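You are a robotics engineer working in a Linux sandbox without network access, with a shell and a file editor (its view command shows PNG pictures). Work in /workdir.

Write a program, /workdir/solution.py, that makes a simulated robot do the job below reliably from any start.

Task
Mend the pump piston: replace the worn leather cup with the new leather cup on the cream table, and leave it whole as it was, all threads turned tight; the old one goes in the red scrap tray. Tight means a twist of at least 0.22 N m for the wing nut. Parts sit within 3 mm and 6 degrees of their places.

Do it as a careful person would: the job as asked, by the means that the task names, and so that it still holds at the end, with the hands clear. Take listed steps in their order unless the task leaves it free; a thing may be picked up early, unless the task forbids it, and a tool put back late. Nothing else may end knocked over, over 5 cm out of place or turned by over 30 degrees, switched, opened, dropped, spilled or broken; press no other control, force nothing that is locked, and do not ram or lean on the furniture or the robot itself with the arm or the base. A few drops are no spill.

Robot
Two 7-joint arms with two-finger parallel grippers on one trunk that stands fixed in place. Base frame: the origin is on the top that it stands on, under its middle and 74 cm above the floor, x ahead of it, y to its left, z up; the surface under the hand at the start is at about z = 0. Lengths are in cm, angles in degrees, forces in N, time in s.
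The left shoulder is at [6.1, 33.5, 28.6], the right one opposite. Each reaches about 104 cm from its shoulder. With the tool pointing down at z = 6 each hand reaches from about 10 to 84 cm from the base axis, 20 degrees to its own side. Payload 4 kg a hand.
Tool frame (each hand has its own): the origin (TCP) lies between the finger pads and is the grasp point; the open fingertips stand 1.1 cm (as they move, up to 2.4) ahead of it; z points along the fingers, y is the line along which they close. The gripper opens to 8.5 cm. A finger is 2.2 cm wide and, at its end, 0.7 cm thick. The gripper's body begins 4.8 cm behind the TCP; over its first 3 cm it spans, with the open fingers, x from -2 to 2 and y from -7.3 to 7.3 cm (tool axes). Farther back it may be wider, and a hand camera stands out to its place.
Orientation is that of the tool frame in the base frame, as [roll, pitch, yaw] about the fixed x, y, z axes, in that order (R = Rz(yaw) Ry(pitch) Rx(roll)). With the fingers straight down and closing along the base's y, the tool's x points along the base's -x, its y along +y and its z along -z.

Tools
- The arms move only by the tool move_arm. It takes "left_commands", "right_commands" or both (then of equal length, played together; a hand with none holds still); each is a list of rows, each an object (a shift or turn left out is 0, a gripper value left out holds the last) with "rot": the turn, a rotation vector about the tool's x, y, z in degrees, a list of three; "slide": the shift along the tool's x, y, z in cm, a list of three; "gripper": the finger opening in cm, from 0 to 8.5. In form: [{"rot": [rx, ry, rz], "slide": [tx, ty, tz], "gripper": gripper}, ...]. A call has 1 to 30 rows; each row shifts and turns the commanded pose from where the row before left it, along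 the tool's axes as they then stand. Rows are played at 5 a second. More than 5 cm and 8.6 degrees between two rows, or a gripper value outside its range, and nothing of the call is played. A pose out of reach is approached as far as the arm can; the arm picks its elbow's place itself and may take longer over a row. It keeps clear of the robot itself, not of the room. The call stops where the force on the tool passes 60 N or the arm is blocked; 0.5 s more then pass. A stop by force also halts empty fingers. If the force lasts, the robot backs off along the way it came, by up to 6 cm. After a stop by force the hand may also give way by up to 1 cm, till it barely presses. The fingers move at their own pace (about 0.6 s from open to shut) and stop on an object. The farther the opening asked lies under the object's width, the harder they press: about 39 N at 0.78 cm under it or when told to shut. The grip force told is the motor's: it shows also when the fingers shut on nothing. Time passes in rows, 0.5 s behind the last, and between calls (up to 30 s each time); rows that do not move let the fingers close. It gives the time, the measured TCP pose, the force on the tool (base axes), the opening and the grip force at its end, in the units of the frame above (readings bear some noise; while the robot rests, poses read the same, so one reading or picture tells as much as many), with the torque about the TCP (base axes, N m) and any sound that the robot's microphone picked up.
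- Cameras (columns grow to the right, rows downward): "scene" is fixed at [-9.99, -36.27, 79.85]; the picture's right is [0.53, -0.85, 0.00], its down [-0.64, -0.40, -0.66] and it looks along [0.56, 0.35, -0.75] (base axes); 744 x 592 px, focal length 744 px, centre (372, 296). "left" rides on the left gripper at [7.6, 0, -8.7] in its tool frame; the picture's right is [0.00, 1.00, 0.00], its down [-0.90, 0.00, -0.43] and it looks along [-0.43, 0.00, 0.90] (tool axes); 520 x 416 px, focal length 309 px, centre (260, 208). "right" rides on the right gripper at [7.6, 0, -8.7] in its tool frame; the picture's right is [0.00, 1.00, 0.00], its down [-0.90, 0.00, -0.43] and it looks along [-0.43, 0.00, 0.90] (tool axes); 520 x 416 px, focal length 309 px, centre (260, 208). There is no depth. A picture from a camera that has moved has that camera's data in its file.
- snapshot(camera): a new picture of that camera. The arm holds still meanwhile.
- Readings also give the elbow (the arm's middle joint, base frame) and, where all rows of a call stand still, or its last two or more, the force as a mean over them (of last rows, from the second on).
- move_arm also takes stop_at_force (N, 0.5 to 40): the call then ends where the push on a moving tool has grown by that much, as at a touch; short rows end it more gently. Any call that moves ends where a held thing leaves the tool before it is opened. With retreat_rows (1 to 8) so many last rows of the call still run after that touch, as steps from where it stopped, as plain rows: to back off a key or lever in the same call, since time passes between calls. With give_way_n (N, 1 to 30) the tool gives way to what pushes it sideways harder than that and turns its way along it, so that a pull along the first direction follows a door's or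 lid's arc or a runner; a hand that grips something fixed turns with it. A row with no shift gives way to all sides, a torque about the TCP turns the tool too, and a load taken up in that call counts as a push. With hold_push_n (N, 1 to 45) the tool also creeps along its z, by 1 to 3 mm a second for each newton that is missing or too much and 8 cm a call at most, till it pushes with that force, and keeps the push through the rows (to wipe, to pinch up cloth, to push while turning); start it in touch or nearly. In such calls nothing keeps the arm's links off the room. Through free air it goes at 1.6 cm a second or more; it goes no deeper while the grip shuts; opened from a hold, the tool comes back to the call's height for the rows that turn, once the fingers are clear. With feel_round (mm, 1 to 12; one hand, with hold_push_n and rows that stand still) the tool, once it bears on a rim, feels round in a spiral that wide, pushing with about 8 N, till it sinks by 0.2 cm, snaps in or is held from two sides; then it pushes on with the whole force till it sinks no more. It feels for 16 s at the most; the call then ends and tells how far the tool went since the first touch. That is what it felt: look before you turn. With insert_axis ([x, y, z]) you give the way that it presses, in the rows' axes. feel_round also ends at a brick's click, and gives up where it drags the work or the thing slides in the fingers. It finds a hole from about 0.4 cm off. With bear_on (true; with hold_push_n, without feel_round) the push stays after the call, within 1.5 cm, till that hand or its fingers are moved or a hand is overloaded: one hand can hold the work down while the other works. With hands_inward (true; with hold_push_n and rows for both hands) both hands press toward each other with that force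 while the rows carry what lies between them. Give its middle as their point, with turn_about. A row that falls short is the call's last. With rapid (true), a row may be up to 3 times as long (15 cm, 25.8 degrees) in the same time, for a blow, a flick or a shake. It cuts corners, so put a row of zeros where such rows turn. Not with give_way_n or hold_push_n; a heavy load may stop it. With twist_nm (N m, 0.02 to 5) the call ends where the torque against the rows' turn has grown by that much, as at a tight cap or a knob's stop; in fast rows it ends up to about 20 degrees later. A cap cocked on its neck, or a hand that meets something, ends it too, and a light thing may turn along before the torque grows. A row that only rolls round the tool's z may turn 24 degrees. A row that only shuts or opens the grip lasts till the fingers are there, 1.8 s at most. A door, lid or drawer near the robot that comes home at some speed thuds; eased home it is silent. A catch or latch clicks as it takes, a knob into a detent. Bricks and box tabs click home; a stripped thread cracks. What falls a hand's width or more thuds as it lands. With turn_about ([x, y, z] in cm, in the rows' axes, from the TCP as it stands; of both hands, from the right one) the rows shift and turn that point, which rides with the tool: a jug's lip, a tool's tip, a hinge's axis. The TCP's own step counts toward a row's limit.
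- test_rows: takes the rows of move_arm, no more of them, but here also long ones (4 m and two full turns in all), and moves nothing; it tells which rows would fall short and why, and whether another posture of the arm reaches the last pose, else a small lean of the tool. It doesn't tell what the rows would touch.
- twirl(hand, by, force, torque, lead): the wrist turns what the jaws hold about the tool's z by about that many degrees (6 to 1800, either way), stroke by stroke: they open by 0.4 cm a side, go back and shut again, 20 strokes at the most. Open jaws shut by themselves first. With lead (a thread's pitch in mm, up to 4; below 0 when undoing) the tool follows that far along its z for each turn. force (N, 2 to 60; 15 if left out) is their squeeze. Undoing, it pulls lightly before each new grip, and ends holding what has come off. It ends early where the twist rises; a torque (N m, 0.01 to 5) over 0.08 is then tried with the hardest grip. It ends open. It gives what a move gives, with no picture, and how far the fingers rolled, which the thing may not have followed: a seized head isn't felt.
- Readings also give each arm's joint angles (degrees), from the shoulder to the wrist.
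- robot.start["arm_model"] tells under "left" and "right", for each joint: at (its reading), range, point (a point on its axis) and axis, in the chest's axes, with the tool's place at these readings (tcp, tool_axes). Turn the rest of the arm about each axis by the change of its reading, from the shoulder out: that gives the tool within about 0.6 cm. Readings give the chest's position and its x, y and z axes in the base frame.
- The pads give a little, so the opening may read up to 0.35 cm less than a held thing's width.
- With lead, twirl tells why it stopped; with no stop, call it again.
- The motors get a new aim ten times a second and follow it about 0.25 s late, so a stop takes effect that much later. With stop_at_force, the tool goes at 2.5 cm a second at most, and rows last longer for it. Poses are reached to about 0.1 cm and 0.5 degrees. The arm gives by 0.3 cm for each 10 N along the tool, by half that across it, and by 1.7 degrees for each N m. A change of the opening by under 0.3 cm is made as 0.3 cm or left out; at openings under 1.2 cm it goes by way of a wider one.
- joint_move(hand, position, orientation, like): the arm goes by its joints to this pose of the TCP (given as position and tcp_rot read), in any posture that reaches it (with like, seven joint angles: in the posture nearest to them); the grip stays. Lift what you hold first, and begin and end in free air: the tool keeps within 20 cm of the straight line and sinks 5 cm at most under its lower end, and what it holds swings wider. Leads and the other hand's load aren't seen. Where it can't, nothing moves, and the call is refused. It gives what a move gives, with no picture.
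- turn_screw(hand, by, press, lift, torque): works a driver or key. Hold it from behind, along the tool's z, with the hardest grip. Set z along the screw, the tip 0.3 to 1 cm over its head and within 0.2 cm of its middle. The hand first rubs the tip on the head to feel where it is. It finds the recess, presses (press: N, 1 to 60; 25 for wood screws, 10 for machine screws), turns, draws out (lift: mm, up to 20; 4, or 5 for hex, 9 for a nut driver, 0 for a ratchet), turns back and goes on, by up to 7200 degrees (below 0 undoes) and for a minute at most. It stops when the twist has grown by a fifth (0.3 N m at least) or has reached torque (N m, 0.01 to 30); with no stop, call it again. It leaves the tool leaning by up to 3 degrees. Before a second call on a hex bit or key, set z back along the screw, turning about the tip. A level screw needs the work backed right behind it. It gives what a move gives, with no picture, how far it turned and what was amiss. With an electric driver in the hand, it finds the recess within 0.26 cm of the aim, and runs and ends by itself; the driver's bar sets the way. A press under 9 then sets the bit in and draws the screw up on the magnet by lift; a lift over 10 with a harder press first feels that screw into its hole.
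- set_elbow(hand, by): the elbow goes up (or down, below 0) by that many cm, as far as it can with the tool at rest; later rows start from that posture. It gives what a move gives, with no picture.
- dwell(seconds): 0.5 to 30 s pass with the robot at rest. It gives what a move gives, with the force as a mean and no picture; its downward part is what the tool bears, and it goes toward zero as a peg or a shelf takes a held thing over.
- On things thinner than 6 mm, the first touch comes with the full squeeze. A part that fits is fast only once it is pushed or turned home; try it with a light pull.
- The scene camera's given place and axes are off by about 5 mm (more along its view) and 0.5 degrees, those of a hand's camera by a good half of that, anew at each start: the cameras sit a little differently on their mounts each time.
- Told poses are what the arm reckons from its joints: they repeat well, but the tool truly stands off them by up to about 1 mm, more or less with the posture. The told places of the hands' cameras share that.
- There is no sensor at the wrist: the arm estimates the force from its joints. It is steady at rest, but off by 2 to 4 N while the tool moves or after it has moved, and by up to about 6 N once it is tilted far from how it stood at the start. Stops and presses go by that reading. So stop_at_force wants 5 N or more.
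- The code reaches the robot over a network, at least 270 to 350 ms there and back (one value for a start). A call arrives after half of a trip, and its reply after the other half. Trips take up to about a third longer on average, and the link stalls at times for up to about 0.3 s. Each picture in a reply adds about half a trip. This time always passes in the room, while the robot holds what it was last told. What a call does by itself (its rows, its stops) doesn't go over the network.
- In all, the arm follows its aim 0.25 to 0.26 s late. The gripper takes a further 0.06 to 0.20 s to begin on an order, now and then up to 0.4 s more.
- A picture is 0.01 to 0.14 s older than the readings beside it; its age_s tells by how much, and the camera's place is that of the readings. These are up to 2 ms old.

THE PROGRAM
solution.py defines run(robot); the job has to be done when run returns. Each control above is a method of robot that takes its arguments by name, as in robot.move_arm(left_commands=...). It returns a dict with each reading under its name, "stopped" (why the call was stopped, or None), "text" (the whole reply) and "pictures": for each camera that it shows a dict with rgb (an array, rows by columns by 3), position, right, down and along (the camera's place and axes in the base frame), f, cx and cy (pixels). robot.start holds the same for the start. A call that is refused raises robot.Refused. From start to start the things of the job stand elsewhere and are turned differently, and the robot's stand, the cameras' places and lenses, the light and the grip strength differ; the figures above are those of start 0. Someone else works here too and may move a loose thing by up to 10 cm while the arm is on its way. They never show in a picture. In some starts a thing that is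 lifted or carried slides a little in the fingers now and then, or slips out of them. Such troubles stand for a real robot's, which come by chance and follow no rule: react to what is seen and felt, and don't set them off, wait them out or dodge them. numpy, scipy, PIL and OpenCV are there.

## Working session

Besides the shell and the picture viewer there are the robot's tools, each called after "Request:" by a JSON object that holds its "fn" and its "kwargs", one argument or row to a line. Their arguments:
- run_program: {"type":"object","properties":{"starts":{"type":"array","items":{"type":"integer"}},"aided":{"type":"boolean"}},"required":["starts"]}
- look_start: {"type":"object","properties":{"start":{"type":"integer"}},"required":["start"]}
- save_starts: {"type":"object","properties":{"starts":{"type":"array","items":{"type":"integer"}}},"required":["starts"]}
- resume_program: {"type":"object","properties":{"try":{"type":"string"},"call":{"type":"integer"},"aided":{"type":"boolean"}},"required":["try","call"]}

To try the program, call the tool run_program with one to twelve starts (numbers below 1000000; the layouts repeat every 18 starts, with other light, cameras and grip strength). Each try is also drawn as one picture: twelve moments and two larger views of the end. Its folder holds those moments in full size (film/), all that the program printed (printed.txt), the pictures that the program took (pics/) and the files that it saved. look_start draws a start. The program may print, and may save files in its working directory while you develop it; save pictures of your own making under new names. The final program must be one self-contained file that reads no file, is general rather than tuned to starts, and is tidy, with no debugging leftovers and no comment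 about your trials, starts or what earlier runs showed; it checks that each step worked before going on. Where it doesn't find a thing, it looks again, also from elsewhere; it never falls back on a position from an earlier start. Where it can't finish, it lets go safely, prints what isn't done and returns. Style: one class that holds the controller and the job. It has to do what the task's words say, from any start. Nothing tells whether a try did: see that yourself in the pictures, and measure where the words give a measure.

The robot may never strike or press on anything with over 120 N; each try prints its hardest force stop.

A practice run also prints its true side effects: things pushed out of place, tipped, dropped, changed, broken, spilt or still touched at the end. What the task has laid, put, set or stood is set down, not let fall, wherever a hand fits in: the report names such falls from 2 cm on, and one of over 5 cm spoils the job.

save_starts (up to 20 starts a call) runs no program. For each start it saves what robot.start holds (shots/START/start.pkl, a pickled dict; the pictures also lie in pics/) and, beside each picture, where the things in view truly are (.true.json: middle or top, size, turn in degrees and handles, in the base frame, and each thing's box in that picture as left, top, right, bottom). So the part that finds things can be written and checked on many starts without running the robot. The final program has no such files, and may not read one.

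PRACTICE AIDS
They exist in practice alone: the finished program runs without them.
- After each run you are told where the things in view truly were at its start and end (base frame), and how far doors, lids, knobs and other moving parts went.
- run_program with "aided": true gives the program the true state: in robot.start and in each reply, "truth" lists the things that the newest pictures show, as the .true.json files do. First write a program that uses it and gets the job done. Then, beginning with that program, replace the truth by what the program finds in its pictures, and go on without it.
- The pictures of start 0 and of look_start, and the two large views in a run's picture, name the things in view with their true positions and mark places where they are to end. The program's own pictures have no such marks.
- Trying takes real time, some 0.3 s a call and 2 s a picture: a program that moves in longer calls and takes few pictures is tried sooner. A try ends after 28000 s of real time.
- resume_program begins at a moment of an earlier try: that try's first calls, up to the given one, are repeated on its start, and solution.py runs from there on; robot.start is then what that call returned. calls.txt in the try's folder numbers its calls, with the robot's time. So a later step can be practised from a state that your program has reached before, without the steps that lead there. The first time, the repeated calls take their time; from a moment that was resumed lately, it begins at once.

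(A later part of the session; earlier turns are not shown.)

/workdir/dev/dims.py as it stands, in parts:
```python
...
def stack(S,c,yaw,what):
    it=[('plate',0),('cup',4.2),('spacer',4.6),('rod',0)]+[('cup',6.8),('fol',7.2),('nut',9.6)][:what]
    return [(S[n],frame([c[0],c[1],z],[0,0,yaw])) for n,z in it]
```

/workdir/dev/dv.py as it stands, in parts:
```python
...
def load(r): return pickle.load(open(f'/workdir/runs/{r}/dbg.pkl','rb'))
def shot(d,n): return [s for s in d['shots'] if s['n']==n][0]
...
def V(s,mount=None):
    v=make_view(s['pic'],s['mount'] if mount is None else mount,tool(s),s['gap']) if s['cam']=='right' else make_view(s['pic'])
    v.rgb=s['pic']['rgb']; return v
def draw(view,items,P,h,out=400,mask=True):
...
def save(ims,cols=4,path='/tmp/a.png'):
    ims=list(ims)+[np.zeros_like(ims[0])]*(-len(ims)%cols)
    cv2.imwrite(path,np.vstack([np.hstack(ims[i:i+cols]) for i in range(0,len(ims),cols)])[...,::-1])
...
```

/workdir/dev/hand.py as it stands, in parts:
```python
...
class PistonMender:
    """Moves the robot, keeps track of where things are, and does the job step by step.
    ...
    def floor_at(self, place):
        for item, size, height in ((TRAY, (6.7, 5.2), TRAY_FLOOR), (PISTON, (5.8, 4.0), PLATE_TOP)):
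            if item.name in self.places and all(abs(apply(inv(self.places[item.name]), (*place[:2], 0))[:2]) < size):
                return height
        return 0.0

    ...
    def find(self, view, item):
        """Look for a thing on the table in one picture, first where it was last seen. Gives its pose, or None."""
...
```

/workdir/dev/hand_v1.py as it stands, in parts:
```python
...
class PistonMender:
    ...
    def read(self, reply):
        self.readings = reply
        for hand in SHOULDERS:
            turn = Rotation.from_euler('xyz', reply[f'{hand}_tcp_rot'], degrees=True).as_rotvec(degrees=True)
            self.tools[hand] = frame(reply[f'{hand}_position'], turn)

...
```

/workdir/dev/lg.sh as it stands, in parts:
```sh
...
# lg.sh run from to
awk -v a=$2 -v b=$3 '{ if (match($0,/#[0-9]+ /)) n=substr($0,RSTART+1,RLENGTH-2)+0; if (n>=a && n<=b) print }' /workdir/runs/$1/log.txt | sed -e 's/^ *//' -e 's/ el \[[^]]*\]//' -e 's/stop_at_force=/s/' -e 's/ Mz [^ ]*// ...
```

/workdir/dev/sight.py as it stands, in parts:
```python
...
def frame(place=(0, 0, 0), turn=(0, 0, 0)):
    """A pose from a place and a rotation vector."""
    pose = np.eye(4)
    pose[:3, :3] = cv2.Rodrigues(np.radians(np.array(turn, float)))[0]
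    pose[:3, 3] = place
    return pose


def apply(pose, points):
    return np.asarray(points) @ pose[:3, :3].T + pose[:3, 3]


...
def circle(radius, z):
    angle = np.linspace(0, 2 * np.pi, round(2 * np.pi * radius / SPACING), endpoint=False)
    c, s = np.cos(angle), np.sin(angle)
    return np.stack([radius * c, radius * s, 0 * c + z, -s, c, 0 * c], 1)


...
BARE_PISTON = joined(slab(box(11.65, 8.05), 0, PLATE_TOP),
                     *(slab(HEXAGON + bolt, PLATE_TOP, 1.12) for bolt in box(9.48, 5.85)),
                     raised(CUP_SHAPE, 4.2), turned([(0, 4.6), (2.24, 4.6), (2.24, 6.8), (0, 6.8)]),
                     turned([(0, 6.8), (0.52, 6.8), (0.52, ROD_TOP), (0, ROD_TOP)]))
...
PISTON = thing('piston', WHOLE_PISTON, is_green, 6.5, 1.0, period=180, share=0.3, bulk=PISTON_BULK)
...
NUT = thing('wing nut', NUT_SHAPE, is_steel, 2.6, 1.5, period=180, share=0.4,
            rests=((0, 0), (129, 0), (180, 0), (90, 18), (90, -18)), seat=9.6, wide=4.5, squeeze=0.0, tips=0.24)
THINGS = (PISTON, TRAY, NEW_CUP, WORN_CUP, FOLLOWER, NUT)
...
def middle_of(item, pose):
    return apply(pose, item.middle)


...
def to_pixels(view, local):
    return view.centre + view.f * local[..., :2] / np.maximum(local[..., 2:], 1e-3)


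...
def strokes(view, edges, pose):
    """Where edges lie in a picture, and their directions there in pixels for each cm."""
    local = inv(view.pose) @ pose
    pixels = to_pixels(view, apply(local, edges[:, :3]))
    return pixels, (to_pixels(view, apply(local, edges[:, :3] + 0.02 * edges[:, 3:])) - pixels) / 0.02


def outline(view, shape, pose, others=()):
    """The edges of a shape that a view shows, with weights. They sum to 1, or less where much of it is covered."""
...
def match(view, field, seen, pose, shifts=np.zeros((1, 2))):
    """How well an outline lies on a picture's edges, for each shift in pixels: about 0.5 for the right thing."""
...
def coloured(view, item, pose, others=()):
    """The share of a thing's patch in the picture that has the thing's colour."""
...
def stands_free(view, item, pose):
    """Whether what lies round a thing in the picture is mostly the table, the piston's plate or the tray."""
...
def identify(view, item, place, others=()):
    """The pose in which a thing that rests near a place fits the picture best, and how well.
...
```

```bash
cd /workdir && grep -n -E "^ *(> (pick|lay|refit|let_go|screw_on|locate|set_down)|!!|= (choose|locate))" runs/027_start2021/log.txt | sed -e 's/  */ /g' | awk 'NR>40' | uniq -f1 | cut -c1-110 | head -120
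```

```text
448: > locate wing nut fn
449: = choose way<19.82,15.49,2.64 y-46 t180.0> g4.5 w-0.0 s0
457: = choose way<20.34,16.09,2.33 y-134 t138.0> g6.9 w3.5 s110
469: = choose way<20.24,16.10,2.33 y-135 t138.0> g6.9 w3.5 s110
483: = locate -> <19.73,15.56,2.03 y-46 t180.0>
484: = choose way<20.18,15.99,2.33 y-136 t138.0> g6.9 w3.5 s110
500: > lay [40.0, -5.0, 0.0]
501: = choose way<40.46,-6.89,1.55 y-76 t112.2> g6.8 w0.0 s0
511: > set_down <40.34,-6.37,0.97 y-166 t70.0>
526: > pick wing nut fn
528: > locate wing nut fn
529: = choose way<39.59,-3.86,2.64 y-164 t180.0> g4.5 w-0.0 s0
543: = choose way<39.37,-3.38,2.33 y-163 t180.0> g5.4 w-0.0 s0
556: = choose way<39.45,-3.37,2.33 y-167 t180.0> g5.4 w-0.0 s0
563: = locate -> <39.72,-4.52,1.48 y15 t129.0>
564: = choose way<39.42,-3.40,2.33 y-165 t180.0> g5.4 w-0.0 s0
576: > lay [40.0, -5.0, 0.0]
577: = choose way<40.01,-5.00,2.42 y180 t179.9> g3.4 w5.6 s0
583: > set_down <40.00,-6.17,1.48 y-0 t129.0>
600: > pick wing nut fn
602: > locate wing nut fn
603: = choose way<32.92,-2.93,2.31 y-92 t169.0> g6.8 w3.5 s68
616: = choose way<33.91,-22.45,2.73 y-89 t138.0> g6.9 w3.5 s99
630: = choose way<33.60,-21.22,2.71 y120 t169.0> g6.8 w3.5 s68
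643: = choose way<33.33,-21.22,2.71 y128 t169.0> g6.8 w3.5 s68
659: = choose way<33.65,-21.14,2.73 y115 t138.0> g6.9 w3.5 s99
674: = choose way<32.50,-19.51,2.73 y-67 t138.0> g6.9 w3.5 s110
692: = choose way<39.14,-46.50,2.14 y-145 t180.0> g6.8 w-0.0 s0
708: = choose way<34.44,-38.13,2.33 y157 t138.0> g6.9 w3.5 s99
721: = choose way<33.62,-21.15,2.73 y111 t138.0> g6.9 w3.5 s99
734: = choose way<33.52,-21.17,2.71 y119 t169.0> g6.8 w3.5 s68
748: = choose way<33.68,-21.07,2.73 y111 t138.0> g6.9 w3.5 s99
763: = choose way<33.17,-19.04,2.73 y-75 t138.0> g6.9 w3.5 s110
781: = choose way<34.79,-24.29,2.73 y109 t138.0> g6.9 w3.5 s110
796: = choose way<32.97,-18.98,2.73 y-70 t138.0> g6.9 w3.5 s110
810: = choose way<34.88,-24.67,2.73 y108 t138.0> g6.9 w3.5 s110
824: = choose way<33.14,-18.95,2.73 y-76 t138.0> g6.9 w3.5 s110
838: = choose way<34.55,-24.76,2.73 y102 t138.0> g6.9 w3.5 s110
853: = choose way<33.08,-18.92,2.73 y-71 t138.0> g6.9 w3.5 s110
908: = choose way<76.54,-49.59,2.37 y131 t180.0> g4.8 w-0.0 s0
963: = choose way<78.16,-31.03,2.87 y171 t160.0> g6.9 w-4.5 s0
974: = choose way<42.21,-24.23,2.33 y166 t138.0> g6.9 w3.5 s99
987: = choose way<22.40,-1.58,2.33 y-10 t138.0> g6.9 w3.5 s99
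1000: = choose way<23.17,-1.81,2.33 y-100 t180.0> g5.4 w-0.0 s0
1013: = choose way<23.17,-1.79,2.33 y-101 t180.0> g5.4 w-0.0 s0
1024: = locate -> <24.30,-2.00,1.48 y80 t129.0>
1025: = choose way<23.15,-1.80,2.33 y-100 t180.0> g5.4 w-0.0 s0
1037: > lay [40.0, -5.0, 0.0]
1038: = choose way<40.01,-5.13,2.45 y-85 t179.6> g3.4 w3.4 s0
1046: > set_down <41.16,-4.90,1.48 y95 t129.0>
1063: > pick wing nut fn
1065: > locate wing nut fn
1066: = choose way<40.11,-22.59,2.33 y-174 t138.0> g6.9 w3.5 s110
1081: = choose way<32.27,-22.00,2.73 y-177 t138.0> g6.9 w3.5 s110
1095: = choose way<31.75,-22.24,2.73 y-144 t138.0> g6.9 w3.5 s110
1112: = choose way<32.64,-22.70,2.73 y-148 t138.0> g6.9 w3.5 s110
1125: = choose way<32.45,-22.48,2.73 y-159 t138.0> g6.9 w3.5 s110
1138: = choose way<32.36,-22.22,2.73 y-167 t138.0> g6.9 w3.5 s110
1150: = locate -> <31.70,-22.07,2.43 y-85 t180.0>
1151: = choose way<32.32,-22.01,2.73 y-175 t138.0> g6.9 w3.5 s110
1169: > lay [40.0, -5.0, 0.0]
1170: = choose way<41.62,-6.36,1.43 y-40 t112.0> g3.3 w0.0 s0
1180: > set_down <41.08,-5.91,0.97 y-130 t70.0>
1195: > pick wing nut fn
1197: > locate wing nut fn
1212: = choose way<8.37,-2.72,2.78 y-26 t140.0> g6.9 w-6.5 s0
1226: = choose way<8.25,-2.14,2.87 y-161 t160.0> g5.8 w-4.5 s0
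1240: = choose way<37.55,2.54,2.14 y-172 t180.0> g6.8 w-0.0 s0
1249: = choose way<38.52,2.42,2.14 y175 t180.0> g6.8 w-0.0 s0
1257: = choose way<37.58,2.60,2.14 y-172 t180.0> g6.8 w-0.0 s0
1264: = choose way<37.59,2.58,2.14 y-173 t180.0> g6.8 w-0.0 s0
1276: = locate -> <39.10,2.74,1.04 y-174 t90.0>
1277: = choose way<37.61,2.57,2.14 y-174 t180.0> g6.8 w-0.0 s0
1290: > lay [40.0, -5.0, 0.0]
1291: = choose way<39.98,-4.98,2.13 y-54 t179.9> g6.7 w5.4 s0
1299: > set_down <39.11,-3.79,1.04 y-54 t90.0>
1314: > pick wing nut fn
1316: > locate wing nut fn
1317: = choose way<31.60,1.17,3.37 y-74 t180.0> g4.8 w-0.0 s0
1332: = choose way<32.59,-13.14,2.33 y-178 t180.0> g5.4 w-0.0 s0
1345: = choose way<40.15,-5.08,2.31 y128 t169.0> g6.8 w3.5 s68
1358: = choose way<41.02,-5.92,2.31 y136 t169.0> g6.8 w3.5 s68
1370: = choose way<40.17,-5.12,2.31 y127 t169.0> g6.8 w3.5 s68
1382: = choose way<40.19,-5.11,2.31 y127 t169.0> g6.8 w3.5 s68
1395: = locate -> <39.14,-3.74,1.04 y-52 t90.0>
1396: = choose way<40.21,-5.13,2.31 y128 t169.0> g6.8 w3.5 s68
1407: > lay [40.0, -5.0, 0.0]
1408: = choose way<40.43,-6.01,2.56 y-67 t123.0> g6.7 w0.0 s0
1414: !! the wing nut is not between the fingers
1415:> let_go
1418:> refit wing nut
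1419: > pick wing nut fn
1421: > locate wing nut fn
1422: = choose way<39.94,-5.02,8.99 y-68 t180.0> g6.8 w3.5 s57
1437: = choose way<32.13,1.08,2.58 y-52 t160.0> g5.2 w-3.2 s0
1451: = choose way<38.73,-16.10,2.14 y-149 t180.0> g6.8 w-0.0 s0
1467: = choose way<35.53,-24.05,2.73 y-169 t138.0> g6.9 w3.5 s99
1479: = choose way<35.89,-22.93,2.71 y95 t169.0> g6.8 w3.5 s68
1492: = choose way<35.60,-22.98,2.71 y115 t169.0> g6.8 w3.5 s68
1506: = choose way<45.94,-9.22,2.37 y125 t180.0> g4.8 w-0.0 s0
1516: = choose way<46.62,-9.18,2.31 y-6 t169.0> g6.8 w3.5 s68
1542: = choose way<35.34,-24.35,2.73 y-151 t138.0> g6.9 w3.5 s99
1554: = choose way<35.91,-22.97,2.71 y107 t169.0> g6.8 w3.5 s68
1567: = choose way<35.23,-23.22,2.71 y143 t169.0> g6.8 w3.5 s68
1581: = choose way<45.91,-9.24,2.37 y126 t180.0> g4.8 w-0.0 s0
1593: = choose way<35.27,-24.58,2.73 y-154 t138.0> g6.9 w3.5 s99
1606: = choose way<35.22,-23.35,2.71 y146 t169.0> g6.8 w3.5 s68
1619: = choose way<35.73,-22.96,2.71 y101 t169.0> g6.8 w3.5 s68
1632: = choose way<45.96,-9.24,2.37 y125 t180.0> g4.8 w-0.0 s0
1645: = choose way<35.35,-24.33,2.73 y-149 t138.0> g6.9 w3.5 s99
1657: = choose way<35.31,-23.16,2.71 y139 t169.0> g6.8 w3.5 s68
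1670: = choose way<35.72,-22.90,2.71 y110 t169.0> g6.8 w3.5 s68
1684: = choose way<45.95,-9.24,2.37 y126 t180.0> g4.8 w-0.0 s0
1695: = choose way<46.50,-8.73,2.31 y67 t169.0> g6.8 w3.5 s68
1707: = choose way<45.90,-9.34,2.37 y121 t180.0> g4.8 w-0.0 s0
1721: = choose way<34.92,-23.89,2.73 y158 t138.0> g6.9 w3.5 s99
1734: !! the wing nut cannot be made out
1735:> let_go
1738:> refit wing nut
1739: > pick wing nut fn
```

```bash
cd /workdir && nproc && cat > dev/nuteval.py <<'EOF'
"""run find(NUT) on labelled shots with variants -> counts of true / false / none"""
exec(open('/workdir/dev/dv.py').read())
import re,random
from multiprocessing import Pool
def without(view, bodies, band):
    clear = view.clear.copy()
    for shape, pose in bodies:
        points = apply(inv(view.pose) @ pose, outline(view, shape, pose)[0][:, :3])
        for pixel, depth in zip(to_pixels(view, points).round().astype(int).tolist(), points[:, 2]):
            cv2.circle(clear, pixel, int(1.5 + band * view.f / depth), 0, -1)
    return SimpleNamespace(**{**vars(view), 'clear': clear,
                              'fields': {name: field * clear for name, field in view.fields.items()}})
res=pickle.load(open('/tmp/nutset.pkl','rb'))
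from collections import defaultdict
by=defaultdict(lambda: defaultdict(list))
for r,n,pose,sc,ok in res: by[r][n].append((pose,sc,ok))
def job(r):
    d=load(r); out=[]
    for n,cs in by[r].items():
        s=shot(d,n); v0=V(s); m=PistonMender.__new__(PistonMender); m.places=s['places']; o=[(PISTON.bulk,s['places']['piston'])]
        bodies=[(BARE_PISTON if it is PISTON else it.shape,s['places'][it.name]) for it in THINGS if it is not NUT and it.name in s['places']]
        v=without(v0,bodies,0.25)
        for pose,sc,ok in cs:
            p=middle_of(NUT,pose)[:2]
            old=sc>.25 and coloured(v0,NUT,pose,o)>.4 and stands_free(v0,NUT,pose)
            if not old and not ok: continue
            try: p2,s2=identify(v,NUT,(*p,m.floor_at(p)),o)
            except Exception as e: print(r,n,e); continue
            out.append(dict(r=r,n=n,ok=ok,old=old,sc=sc,s2=s2,pose=pose,p2=p2,col=coloured(v,NUT,p2,o),col0=coloured(v0,NUT,p2,o),free=stands_free(v,NUT,p2),free0=stands_free(v0,NUT,p2),shown=outline(v,NUT.shape,p2,o)[1].sum(),dist=norm(p2[:3,3]-v.pose[:3,3])))
    return out
with Pool(2) as p: R=sum(p.map(job,list(by),1),[])
pickle.dump(R,open('/tmp/nuteval.pkl','wb')); print(len(R))
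EOF
time OMP_NUM_THREADS=1 python dev/nuteval.py
```

```text
2
259
real	2m38.432s
user	4m55.275s
sys	0m2.128s
```

```bash
cd /workdir && cat > /tmp/t8.py <<'EOF'
import pickle,numpy as np
R=pickle.load(open('/tmp/nuteval.pkl','rb')); A={k:np.array([r[k] for r in R]) for k in R[0]}
ok,old=A['ok'],A['old']
print('true',ok.sum(),'old kept',(ok&old).sum(),'false old kept',(~ok).sum())
for th in (.22,.25,.27,.3):
  for nm,c in dict(masked=(A['col']>.4)&A['free'],plain=(A['col0']>.4)&A['free0'],both=(A['col']>.4)&A['free0']).items():
    k=(A['s2']>th)&c; print(th,nm,(k&ok).sum(),(k&~ok).sum())
k=(A['s2']>.25)&(A['col']>.4)&A['free']
for r,kk in zip(R,k):
    if kk!=r['ok'] and (r['old']): print(r['ok'],r['r'][-9:],r['n'],round(r['sc'],2),round(r['s2'],2),round(r['col'],2),r['free'],round(r['shown'],2),round(r['dist']))
EOF
python /tmp/t8.py
```

```text
true 144 old kept 141 false old kept 115
0.22 masked 143 65
0.22 plain 143 62
0.22 both 143 66
0.25 masked 141 58
0.25 plain 141 54
0.25 both 141 58
0.27 masked 138 47
0.27 plain 138 44
0.27 both 138 47
0.3 masked 133 24
0.3 plain 133 20
0.3 both 133 24
False 19_start2 175 0.29 0.28 0.58 True 0.93 56
False 19_start2 175 0.4 0.39 0.94 True 0.98 65
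False 19_start2 346 0.31 0.37 0.57 True 1.0 22
False 19_start2 346 0.27 0.28 0.42 True 1.0 25
False 20_start2 612 0.36 0.28 0.46 True 0.68 31
False 20_start2 640 0.27 0.26 0.74 True 1.0 79
False 20_start2 86 0.26 0.26 0.67 True 1.0 36
False 20_start2 31 0.31 0.32 0.81 True 1.0 28
False 20_start2 31 0.25 0.25 0.7 True 1.0 26
False 22_start2 468 0.31 0.3 0.68 True 1.0 78
False 22_start2 2449 0.27 0.27 0.88 True 1.0 43
False 22_start2 2449 0.27 0.27 0.89 True 1.0 44
False 22_start2 1024 0.28 0.29 0.85 True 1.0 43
False 22_start2 1024 0.27 0.27 0.91 True 1.0 44
False 4_start35 244 0.26 0.26 0.79 True 1.0 39
False 4_start35 143 0.27 0.28 0.83 True 1.0 39
False 4_start79 140 0.33 0.32 1.0 True 1.0 47
False 4_start47 171 0.26 0.39 0.59 True 1.0 24
False 4_start64 179 0.31 0.38 0.93 True 0.77 25
False 4_start60 147 0.26 0.32 0.7 True 0.92 26
False 4_start18 170 0.27 0.33 0.57 True 0.94 25
False 4_start30 252 0.26 0.29 0.63 True 1.0 39
False 4_start99 142 0.28 0.28 1.0 True 0.89 27
False start1002 174 0.29 0.28 0.99 True 0.88 33
False start1006 143 0.3 0.25 0.41 True 1.0 24
False start1006 189 0.27 0.31 0.58 True 0.95 25
False start1007 163 0.26 0.26 0.44 True 1.0 19
False start1007 176 0.3 0.31 0.8 True 0.76 36
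False start1007 143 0.26 0.33 0.74 True 0.96 32
False start1007 143 0.25 0.27 0.45 True 0.99 24
False start1009 162 0.28 0.34 0.69 True 0.95 27
False start1009 144 0.31 0.32 0.63 True 0.98 27
True start1009 212 0.26 0.21 0.95 True 0.5 42
False start1009 212 0.26 0.42 0.59 True 0.97 24
False start1009 207 0.32 0.34 0.9 True 1.0 51
True start1004 140 0.26 0.24 1.0 True 0.66 34
False 6_start11 614 0.32 0.34 1.0 True 1.0 42
False 6_start11 614 0.36 0.34 0.76 True 1.0 52
False 6_start11 586 0.28 0.27 0.59 True 1.0 50
False 6_start11 600 0.29 0.3 0.61 True 1.0 51
False 6_start11 600 0.3 0.29 0.48 True 0.78 42
False 6_start11 480 0.29 0.28 0.68 True 1.0 27
False 6_start11 480 0.26 0.27 0.59 True 1.0 26
False 6_start11 344 0.29 0.29 0.78 True 1.0 43
False 6_start11 402 0.37 0.36 1.0 True 1.0 52
False 6_start11 583 0.28 0.28 0.68 True 1.0 51
False 6_start11 458 0.25 0.27 0.68 True 1.0 27
False 6_start11 540 0.26 0.29 0.67 True 1.0 51
False 6_start11 540 0.28 0.28 0.54 True 0.73 42
False 6_start11 122 0.41 0.42 0.89 True 1.0 51
False 6_start11 122 0.29 0.28 0.77 True 1.0 45
False 6_start11 122 0.29 0.32 0.58 True 1.0 49
False 6_start11 631 0.29 0.28 0.76 True 1.0 43
False start2021 373 0.32 0.27 0.66 True 1.0 74
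False start2021 417 0.25 0.25 0.58 True 1.0 46
False start2021 532 0.28 0.26 0.49 True 1.0 44
True start2021 649 0.28 0.23 0.94 True 1.0 42
False start2021 952 0.29 0.29 0.95 True 1.0 52
False start2021 1001 0.32 0.31 0.74 True 1.0 46
False start2021 1043 0.32 0.35 0.92 True 0.97 52
False start2021 1150 0.28 0.29 0.57 True 1.0 42
```

```bash
cd /workdir && cat > /tmp/t9.py <<'EOF'
exec(open('/workdir/dev/dv.py').read())
R=pickle.load(open('/tmp/nuteval.pkl','rb')); ims=[]; cur=None
for r in R:
    if not r['ok'] and r['s2']>.27 and r['col']>.4 and r['free']:
        if cur!=r['r']: d=load(r['r']); cur=r['r']
        s=shot(d,r['n']); v=V(s); im=draw(v,[(NUT.shape,r['p2'])],middle_of(NUT,r['p2']),6,160)
        cv2.putText(im,f"{r['s2']:.2f} d{r['dist']:.0f}",(2,12),0,.4,(255,0,0),1); ims.append(im)
save(ims,8)
EOF
python /tmp/t9.py
```

```text
(no output)
```

View /tmp/a.png

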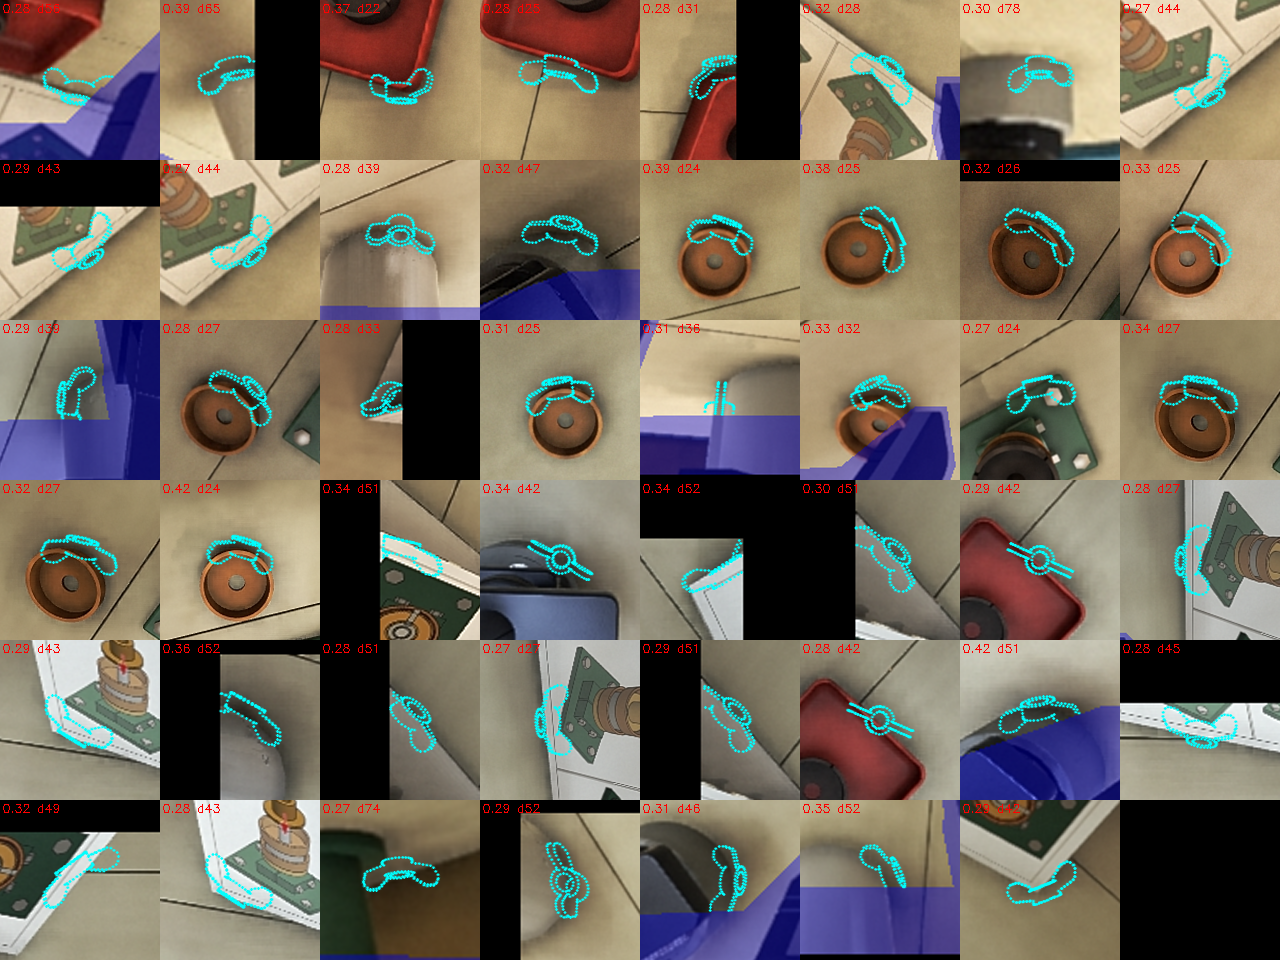

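```bash
cd /workdir && cat > /tmp/t10.py <<'EOF'
src=open('/workdir/dev/nuteval.py').read(); exec(src[:src.index('res=pickle')])
R=pickle.load(open('/tmp/nuteval.pkl','rb')); cur=None
ang=np.arange(8)*np.pi/4; ring=np.stack([np.cos(ang),np.sin(ang)],1)
for r in R:
    if cur!=r['r']: d=load(r['r']); cur=r['r']
    s=shot(d,r['n']); v0=V(s); o=[(PISTON.bulk,s['places']['piston'])]
    bodies=[(BARE_PISTON if it is PISTON else it.shape,s['places'][it.name]) for it in THINGS if it is not NUT and it.name in s['places']]
    v=without(v0,bodies,0.25)
    im=cv2.GaussianBlur(np.log(v.rgb.astype(np.float32)+20),(0,0),1.0); G=np.sqrt(sum((cv2.Scharr(im,cv2.CV_32F,*o_,scale=1/32)**2).sum(2) for o_ in((1,0),(0,1))))
    for tag,vv,pose in (('0',v0,r['pose']),('m',v,r['p2'])):
        seen=outline(vv,NUT.shape,pose,o)
        for k in (2,3,4,6):
            sc=match(vv,'fine',seen,pose,ring*k); r[f'drop{k}{tag}']=match(vv,'fine',seen,pose)[0]-sc.mean(); r[f'dmax{k}{tag}']=match(vv,'fine',seen,pose)[0]-sc.max()
        g=map_coordinates(G,strokes(vv,seen[0],pose)[0].T[::-1],order=1) if len(seen[0]) else np.zeros(1)
        r['g30'+tag]=np.percentile(g,30); r['g50'+tag]=np.median(g)
pickle.dump(R,open('/tmp/nuteval2.pkl','wb'))
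EOF
OMP_NUM_THREADS=1 python /tmp/t10.py; cat > /tmp/t11.py <<'EOF'
import pickle,numpy as np
R=pickle.load(open('/tmp/nuteval2.pkl','rb')); A={k:np.array([r[k] for r in R]) for k in R[0]}
ok=A['ok']
for tag,base in (('0',A['old']),('m',(A['s2']>.22)&(A['col']>.4)&A['free'])):
    print(tag,(base&ok).sum(),(base&~ok).sum())
    for k in [k for k in A if k[-1]==tag and k[0] in 'dg' and k!='dist']+['sc' if tag=='0' else 's2']:
        x=A[k]; t=np.sort(x[ok&base]); f=x[~ok&base]
        print(' ',k,'true',t[[0,2,5,10]].round(3),'false passing',[(f>=t[i]).sum() for i in (0,2,5,10)])
EOF
python /tmp/t11.py
```

```text
0 141 115
  drop20 true [0.058 0.093 0.099 0.106] false passing [np.int64(74), np.int64(23), np.int64(17), np.int64(9)]
  dmax20 true [0.001 0.029 0.043 0.052] false passing [np.int64(109), np.int64(44), np.int64(23), np.int64(17)]
  drop30 true [0.082 0.13  0.141 0.162] false passing [np.int64(77), np.int64(30), np.int64(24), np.int64(5)]
  dmax30 true [0.007 0.061 0.075 0.082] false passing [np.int64(102), np.int64(30), np.int64(21), np.int64(17)]
  drop40 true [0.101 0.133 0.161 0.194] false passing [np.int64(72), np.int64(46), np.int64(26), np.int64(5)]
  dmax40 true [0.036 0.078 0.086 0.098] false passing [np.int64(73), np.int64(28), np.int64(22), np.int64(18)]
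  drop60 true [0.146 0.167 0.197 0.211] false passing [np.int64(52), np.int64(33), np.int64(14), np.int64(9)]
  dmax60 true [0.077 0.094 0.112 0.123] false passing [np.int64(53), np.int64(39), np.int64(25), np.int64(18)]
  g300 true [0.059 0.064 0.076 0.087] false passing [np.int64(74), np.int64(62), np.int64(44), np.int64(33)]
  g500 true [0.076 0.11  0.12  0.131] false passing [np.int64(90), np.int64(65), np.int64(49), np.int64(39)]
  sc true [0.253 0.257 0.28  0.325] false passing [np.int64(113), np.int64(107), np.int64(67), np.int64(21)]
m 143 65
  drop2m true [0.027 0.059 0.089 0.106] false passing [np.int64(63), np.int64(41), np.int64(17), np.int64(6)]
  dmax2m true [0.005 0.024 0.034 0.047] false passing [np.int64(62), np.int64(30), np.int64(16), np.int64(10)]
  drop3m true [0.051 0.082 0.129 0.151] false passing [np.int64(63), np.int64(48), np.int64(18), np.int64(9)]
  dmax3m true [0.026 0.056 0.06  0.077] false passing [np.int64(44), np.int64(14), np.int64(14), np.int64(7)]
  drop4m true [0.092 0.101 0.141 0.178] false passing [np.int64(53), np.int64(47), np.int64(23), np.int64(7)]
  dmax4m true [0.054 0.075 0.08  0.094] false passing [np.int64(34), np.int64(15), np.int64(14), np.int64(9)]
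  drop6m true [0.113 0.148 0.162 0.201] false passing [np.int64(56), np.int64(33), np.int64(26), np.int64(5)]
  dmax6m true [0.069 0.091 0.097 0.112] false passing [np.int64(41), np.int64(28), np.int64(22), np.int64(13)]
  g30m true [0.058 0.064 0.07  0.084] false passing [np.int64(33), np.int64(28), np.int64(17), np.int64(6)]
  g50m true [0.076 0.11  0.119 0.128] false passing [np.int64(39), np.int64(17), np.int64(10), np.int64(10)]
  s2 true [0.227 0.255 0.277 0.314] false passing [np.int64(64), np.int64(55), np.int64(38), np.int64(20)]
```

```bash
cd /workdir && cat > /tmp/t12.py <<'EOF'
exec(open('/workdir/dev/dv.py').read())
import re
from multiprocessing import Pool
ang=np.arange(8)*np.pi/4; ring=np.stack([np.cos(ang),np.sin(ang)],1)
IT={i.name:i for i in THINGS}
def job(r):
    d=load(r); L=[l.strip() for l in open(f'/workdir/runs/{r}/log.txt')]; out=[]
    for i,t in enumerate(L):
        m=re.match(r'#(\d+) snap',t)
        if not m: continue
        j=i+1
        while L[j].startswith('T '): j+=1
        if not L[j].startswith('> find'): continue
        it=IT[L[j].split('view ')[1]]
        while not L[j].startswith(('= find','#')) and j<len(L)-1: j+=1
        f=re.match(r'= find -> <([^ ]*) y(\S+) t(\S+)>',L[j])
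        if not f or float(f[3])>1: continue
        s=shot(d,int(m[1])); v=V(s); pose=frame(eval(f[1]),(0,0,float(f[2])))
        o=[(PISTON.bulk,s['places']['piston'])] if it is not PISTON else []
        seen=outline(v,it.shape,pose,o); sc=match(v,'fine',seen,pose)[0]
        out.append((it.name,r,int(m[1]),sc,sc-match(v,'fine',seen,pose,ring*4).mean(),sc-match(v,'fine',seen,pose,ring*3).mean()))
    return out
rs=[r.split('/')[-1] for a in ('026','027') for r in glob.glob(f'/workdir/runs/{a}_start*') if '2021' not in r]
with Pool(2) as p: R=sum(p.map(job,rs,1),[])
for n in IT:
    x=np.array([r[3:] for r in R if r[0]==n]); print(n,len(x),np.percentile(x,[0,2,10,50],axis=0).round(2).T.tolist())
print([(r[0],r[1][-4:],r[2],round(r[3],2),round(r[4],2)) for r in R if r[4]<.2])
EOF
OMP_NUM_THREADS=1 python /tmp/t12.py
```

```text
piston 26 [[0.43, 0.44, 0.45, 0.47], [0.2, 0.21, 0.21, 0.24], [0.15, 0.15, 0.16, 0.18]]
scrap tray 93 [[0.33, 0.36, 0.39, 0.54], [0.07, 0.08, 0.11, 0.18], [0.07, 0.08, 0.09, 0.15]]
new cup 111 [[0.33, 0.49, 0.53, 0.63], [0.14, 0.17, 0.2, 0.33], [0.1, 0.11, 0.15, 0.31]]
worn cup 59 [[0.45, 0.47, 0.5, 0.54], [0.16, 0.17, 0.17, 0.22], [0.12, 0.12, 0.13, 0.18]]
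follower 100 [[0.6, 0.61, 0.63, 0.66], [0.32, 0.33, 0.35, 0.38], [0.26, 0.27, 0.28, 0.32]]
wing nut 108 [[0.39, 0.4, 0.43, 0.49], [0.26, 0.28, 0.3, 0.35], [0.23, 0.24, 0.26, 0.31]]
[('scrap tray', '1002', 30, np.float64(0.58), np.float64(0.19)), ('new cup', '1002', 32, np.float64(0.53), np.float64(0.18)), ('scrap tray', '1002', 155, np.float64(0.44), np.float64(0.15)), ('scrap tray', '1002', 167, np.float64(0.59), np.float64(0.2)), ('scrap tray', '1002', 313, np.float64(0.58), np.float64(0.19)), ('scrap tray', '1006', 30, np.float64(0.5), np.float64(0.17)), ('scrap tray', '1006', 170, np.float64(0.44), np.float64(0.11)), ('scrap tray', '1006', 182, np.float64(0.51), np.float64(0.17)), ('worn cup', '1006', 184, np.float64(0.51), np.float64(0.2)), ('scrap tray', '1006', 346, np.float64(0.5), np.float64(0.16)), ('worn cup', '1006', 348, np.float64(0.5), np.float64(0.18)), ('scrap tray', '1007', 30, np.float64(0.57), np.float64(0.19)), ('new cup', '1007', 32, np.float64(0.55), np.float64(0.19)), ('scrap tray', '1007', 152, np.float64(0.36), np.float64(0.12)), ('scrap tray', '1007', 154, np.float64(0.39), np.float64(0.11)), ('scrap tray', '1007', 166, np.float64(0.57), np.float64(0.19)), ('scrap tray', '1007', 329, np.float64(0.58), np.float64(0.19)), ('scrap tray', '1010', 31, np.float64(0.51), np.float64(0.18)), ('scrap tray', '1010', 155, np.float64(0.4), np.float64(0.11)), ('scrap tray', '1009', 30, np.float64(0.53), np.float64(0.19)), ('scrap tray', '1009', 170, np.float64(0.42), np.float64(0.18)), ('scrap tray', '1009', 205, np.float64(0.54), np.float64(0.2)), ('scrap tray', '1009', 350, np.float64(0.54), np.float64(0.2)), ('scrap tray', '1012', 30, np.float64(0.5), np.float64(0.19)), ('new cup', '1012', 32, np.float64(0.49), np.float64(0.18)), ('scrap tray', '1012', 150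, np.float64(0.43), np.float64(0.15)), ('scrap tray', '1012', 185, np.float64(0.48), np.float64(0.18)), ('worn cup', '1012', 187, np.float64(0.45), np.float64(0.17)), ('new cup', '1012', 192, np.float64(0.55), np.float64(0.2)), ('scrap tray', '1012', 330, np.float64(0.5), np.float64(0.18)), ('worn cup', '1012', 332, np.float64(0.47), np.float64(0.18)), ('scrap tray', '1003', 146, np.float64(0.39), np.float64(0.11)), ('new cup', '1003', 172, np.float64(0.57), np.float64(0.17)), ('scrap tray', '1008', 30, np.float64(0.55), np.float64(0.2)), ('new cup', '1008', 32, np.float64(0.48), np.float64(0.19)), ('scrap tray', '1008', 161, np.float64(0.33), np.float64(0.09)), ('scrap tray', '1008', 173, np.float64(0.55), np.float64(0.2)), ('scrap tray', '1008', 313, np.float64(0.54), np.float64(0.19)), ('scrap tray', '1004', 148, np.float64(0.43), np.float64(0.13)), ('worn cup', '1004', 185, np.float64(0.54), np.float64(0.19)), ('scrap tray', '1004', 344, np.float64(0.56), np.float64(0.17)), ('worn cup', '1004', 346, np.float64(0.55), np.float64(0.19)), ('scrap tray', '1005', 30, np.float64(0.5), np.float64(0.17)), ('new cup', '1005', 32, np.float64(0.52), np.float64(0.19)), ('scrap tray', '1005', 154, np.float64(0.36), np.float64(0.1)), ('scrap tray', '1005', 189, np.float64(0.49), np.float64(0.17)), ('worn cup', '1005', 191, np.float64(0.5), np.float64(0.18)), ('scrap tray', '1005', 376, np.float64(0.49), np.float64(0.16)), ('worn cup', '1005', 378, np.float64(0.5), np.float64(0.2)), ('scrap tray', '1001', 30, np.float64(0.61), np.float64(0.2)), ('new cup', '1001', 32, np.float64(0.51), np.float64(0.14)), ('scrap tray', '1001', 160, np.float64(0.41), np.float64(0.11)), ('scrap tray', '1001', 172, np.float64(0.59), np.float64(0.19)), ('scrap tray', '1011', 150, np.float64(0.37), np.float64(0.15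)), ('scrap tray', '2027', 30, np.float64(0.55), np.float64(0.18)), ('scrap tray', '2027', 153, np.float64(0.38), np.float64(0.08)), ('scrap tray', '2027', 165, np.float64(0.56), np.float64(0.18)), ('worn cup', '2027', 167, np.float64(0.5), np.float64(0.18)), ('scrap tray', '2027', 354, np.float64(0.55), np.float64(0.19)), ('worn cup', '2027', 356, np.float64(0.51), np.float64(0.19)), ('scrap tray', '2020', 160, np.float64(0.46), np.float64(0.15)), ('scrap tray', '2023', 30, np.float64(0.51), np.float64(0.17)), ('scrap tray', '2023', 152, np.float64(0.4), np.float64(0.08)), ('scrap tray', '2023', 164, np.float64(0.54), np.float64(0.18)), ('new cup', '2023', 174, np.float64(0.33), np.float64(0.19)), ('scrap tray', '2023', 312, np.float64(0.53), np.float64(0.17)), ('scrap tray', '2028', 155, np.float64(0.37), np.float64(0.11)), ('scrap tray', '2025', 32, np.float64(0.53), np.float64(0.17)), ('scrap tray', '2025', 156, np.float64(0.45), np.float64(0.1)), ('scrap tray', '2025', 168, np.float64(0.54), np.float64(0.18)), ('scrap tray', '2018', 34, np.float64(0.54), np.float64(0.17)), ('scrap tray', '2018', 154, np.float64(0.43), np.float64(0.09)), ('scrap tray', '2018', 167, np.float64(0.55), np.float64(0.18)), ('worn cup', '2018', 169, np.float64(0.49), np.float64(0.17)), ('scrap tray', '2018', 301, np.float64(0.55), np.float64(0.18)), ('worn cup', '2018', 303, np.float64(0.52), np.float64(0.18)), ('new cup', '2026', 32, np.float64(0.52), np.float64(0.17)), ('scrap tray', '2026', 153, np.float64(0.37), np.float64(0.07)), ('scrap tray', '2019', 30, np.float64(0.57), np.float64(0.19)), ('new cup', '2019', 32, np.float64(0.54), np.float64(0.19)), ('scrap tray', '2019', 154, np.float64(0.41), np.float64(0.13)), ('scrap tray', '2019', 189, np.float64(0.54), np.float64(0.16)), ('worn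 cup', '2019', 191, np.float64(0.54), np.float64(0.17)), ('scrap tray', '2019', 323, np.float64(0.53), np.float64(0.15)), ('worn cup', '2019', 325, np.float64(0.53), np.float64(0.16)), ('scrap tray', '2024', 34, np.float64(0.51), np.float64(0.12)), ('new cup', '2024', 36, np.float64(0.5), np.float64(0.15)), ('scrap tray', '2024', 166, np.float64(0.4), np.float64(0.12)), ('scrap tray', '2024', 201, np.float64(0.53), np.float64(0.15)), ('worn cup', '2024', 203, np.float64(0.52), np.float64(0.17)), ('scrap tray', '2024', 348, np.float64(0.51), np.float64(0.14)), ('worn cup', '2024', 350, np.float64(0.51), np.float64(0.17)), ('scrap tray', '2022', 30, np.float64(0.56), np.float64(0.15)), ('scrap tray', '2022', 150, np.float64(0.48), np.float64(0.08)), ('scrap tray', '2022', 162, np.float64(0.58), np.float64(0.2)), ('scrap tray', '2022', 316, np.float64(0.57), np.float64(0.19)), ('scrap tray', '2017', 30, np.float64(0.57), np.float64(0.2)), ('scrap tray', '2017', 159, np.float64(0.37), np.float64(0.12)), ('scrap tray', '2017', 194, np.float64(0.55), np.float64(0.17)), ('worn cup', '2017', 196, np.float64(0.55), np.float64(0.18)), ('scrap tray', '2017', 354, np.float64(0.57), np.float64(0.2)), ('worn cup', '2017', 356, np.float64(0.51), np.float64(0.17))]
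```

```bash
cd /workdir && cat > /tmp/t13.py <<'EOF'
import glob,re,numpy as np
for r in sorted(glob.glob('/workdir/runs/0[12][0-9]_start*')):
    try: L=open(r+'/log.txt').read().split('\n')
    except: continue
    if int(r.split('/')[-1][:3])<16: continue
    rows=[]
    for l in L:
        m=re.match(r' *#(\d+) r\d+ \S+ \[([^\]]*)\] y(\S+) l(\S+) .*j7 (\S+) el \[([^\]]*)\]',l)
        if m: rows.append((int(m[1]),eval(m[2]),float(m[3]),float(m[4]),float(m[5]),eval(m[6])))
    if not rows: continue
    b=[x for x in rows if x[5][1]<-54]
    if b:
        w=min(b,key=lambda x:x[5][1]); print(r.split('/')[-1],len(b),w)
EOF
python /tmp/t13.py; n=$(grep -n 'in the way of the hand' runs/027_start2021/log.txt | cut -d: -f1); sed -n "$((n-26)),$((n+6))p" runs/027_start2021/log.txt | grep -v -e identify -e coloured | sed -e 's/^ *//' -e 's/ Mz [^ ]*//' -e 's/, /,/g'| cut -c1-210
```

```text
016_start11 21 (155, (53.25, -33.9, 6.86), -164.0, 14.0, -47.7, (31, -62, 45))
016_start17 1 (214, (30.94, -25.69, 30.98), -163.0, 14.0, -49.0, (11, -57, 63))
023_start2 157 (159, (38.51, -22.05, 16.46), 83.0, 39.0, 26.9, (22, -70, 43))
027_start2021 27 (254, (40.52, -6.86, 16.53), -76.0, 68.0, 93.7, (35, -62, 38))
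= find -> <35.39,-21.23,1.44 y-75 t90.0>
= locate -> <35.39,-21.23,1.44 y-75 t90.0>
> pick wing nut fn
#1163 r1 2417.3 [35.43,-21.56,31.07] y-158 l15 F [0.3,-0.4,0.5] g 4.51 0.1 j7 -40.1 el [13,-52,66] 
> locate wing nut fn
= choose way<35.84,-22.92,2.71 y105 t169.0> g6.8 w3.5 s68
#1165 r16 2421.8 [36.57,-25.47,31.02] y105 l11 F [-0.4,-1.7,0.4] g 4.51 0.0 j7 -89.5 el [9,-41,70] 
#1166 r5 2423.7 [36.42,-25.45,16.55] y105 l11 F [2.0,-1.4,0.7] g 4.51 0.1 j7 -100.1 el [18,-45,67] 
#1167 snap right
> find view wing nut
= find -> <35.83,-21.06,1.88 y-175 t129.0>
= choose way<35.97,-22.84,2.73 y95 t138.0> g6.9 w3.5 s99
#1169 r7 2432.6 [31.35,-6.1,16.59] y105 l11 F [1.1,-0.2,-0.5] g 4.51 0.1 j7 -134.6 el [24,-34,67] 
#1170 r4 2434.2 [31.35,-6.26,16.58] y94 l0 F [-0.4,-0.4,1.1] g 4.51 0.1 j7 -153.9 el [23,-29,67] 
#1171 r7 2436.4 [31.22,-6.31,16.53] y95 l42 F [0.9,-0.6,0.3] g 4.51 0.1 j7 -114.3 el [28,-51,60] 
#1172 r7 2439.6 [35.19,-22.17,16.49] y95 l42 F [1.4,0.2,0.7] g 4.51 0.1 j7 -94.6 el [18,-62,56] ['the right upper arm leant on something,up to 83 N','hardest press of base,trunk or arm so far: 81 N','stops so f
#1173 r3 2441.0 [35.2,-22.17,16.49] y95 l42 F [1.4,0.2,0.6] g 4.51 0.0 j7 -94.6 el [18,-62,56] ['hardest press of base,trunk or arm so far: 81 N','stops so far: 1']
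!! something is in the way of the hand
> let_go
#1174 r1 2442.2 [35.2,-22.17,16.49] y95 l42 F [1.3,0.2,0.6] g 6.12 0.1 j7 -94.6 el [18,-62,56] ['hardest press of base,trunk or arm so far: 81 N','stops so far: 1']
#1175 r2 2443.4 [35.2,-22.18,16.49] y95 l42 F [1.4,0.1,0.6] g 6.12 0.1 j7 -94.6 el [18,-62,56] stop_at_force=15 ['hardest press of base,trunk or arm so far: 81 N','stops so far: 1']
> refit wing nut
> pick wing nut fn
#1176 r1 2444.8 [35.2,-22.17,16.49] y95 l42 F [1.3,0.2,0.5] g 4.51 0.1 j7 -94.6 el [18,-62,56] ['hardest press of base,trunk or arm so far: 81 N','stops so far: 1']
```

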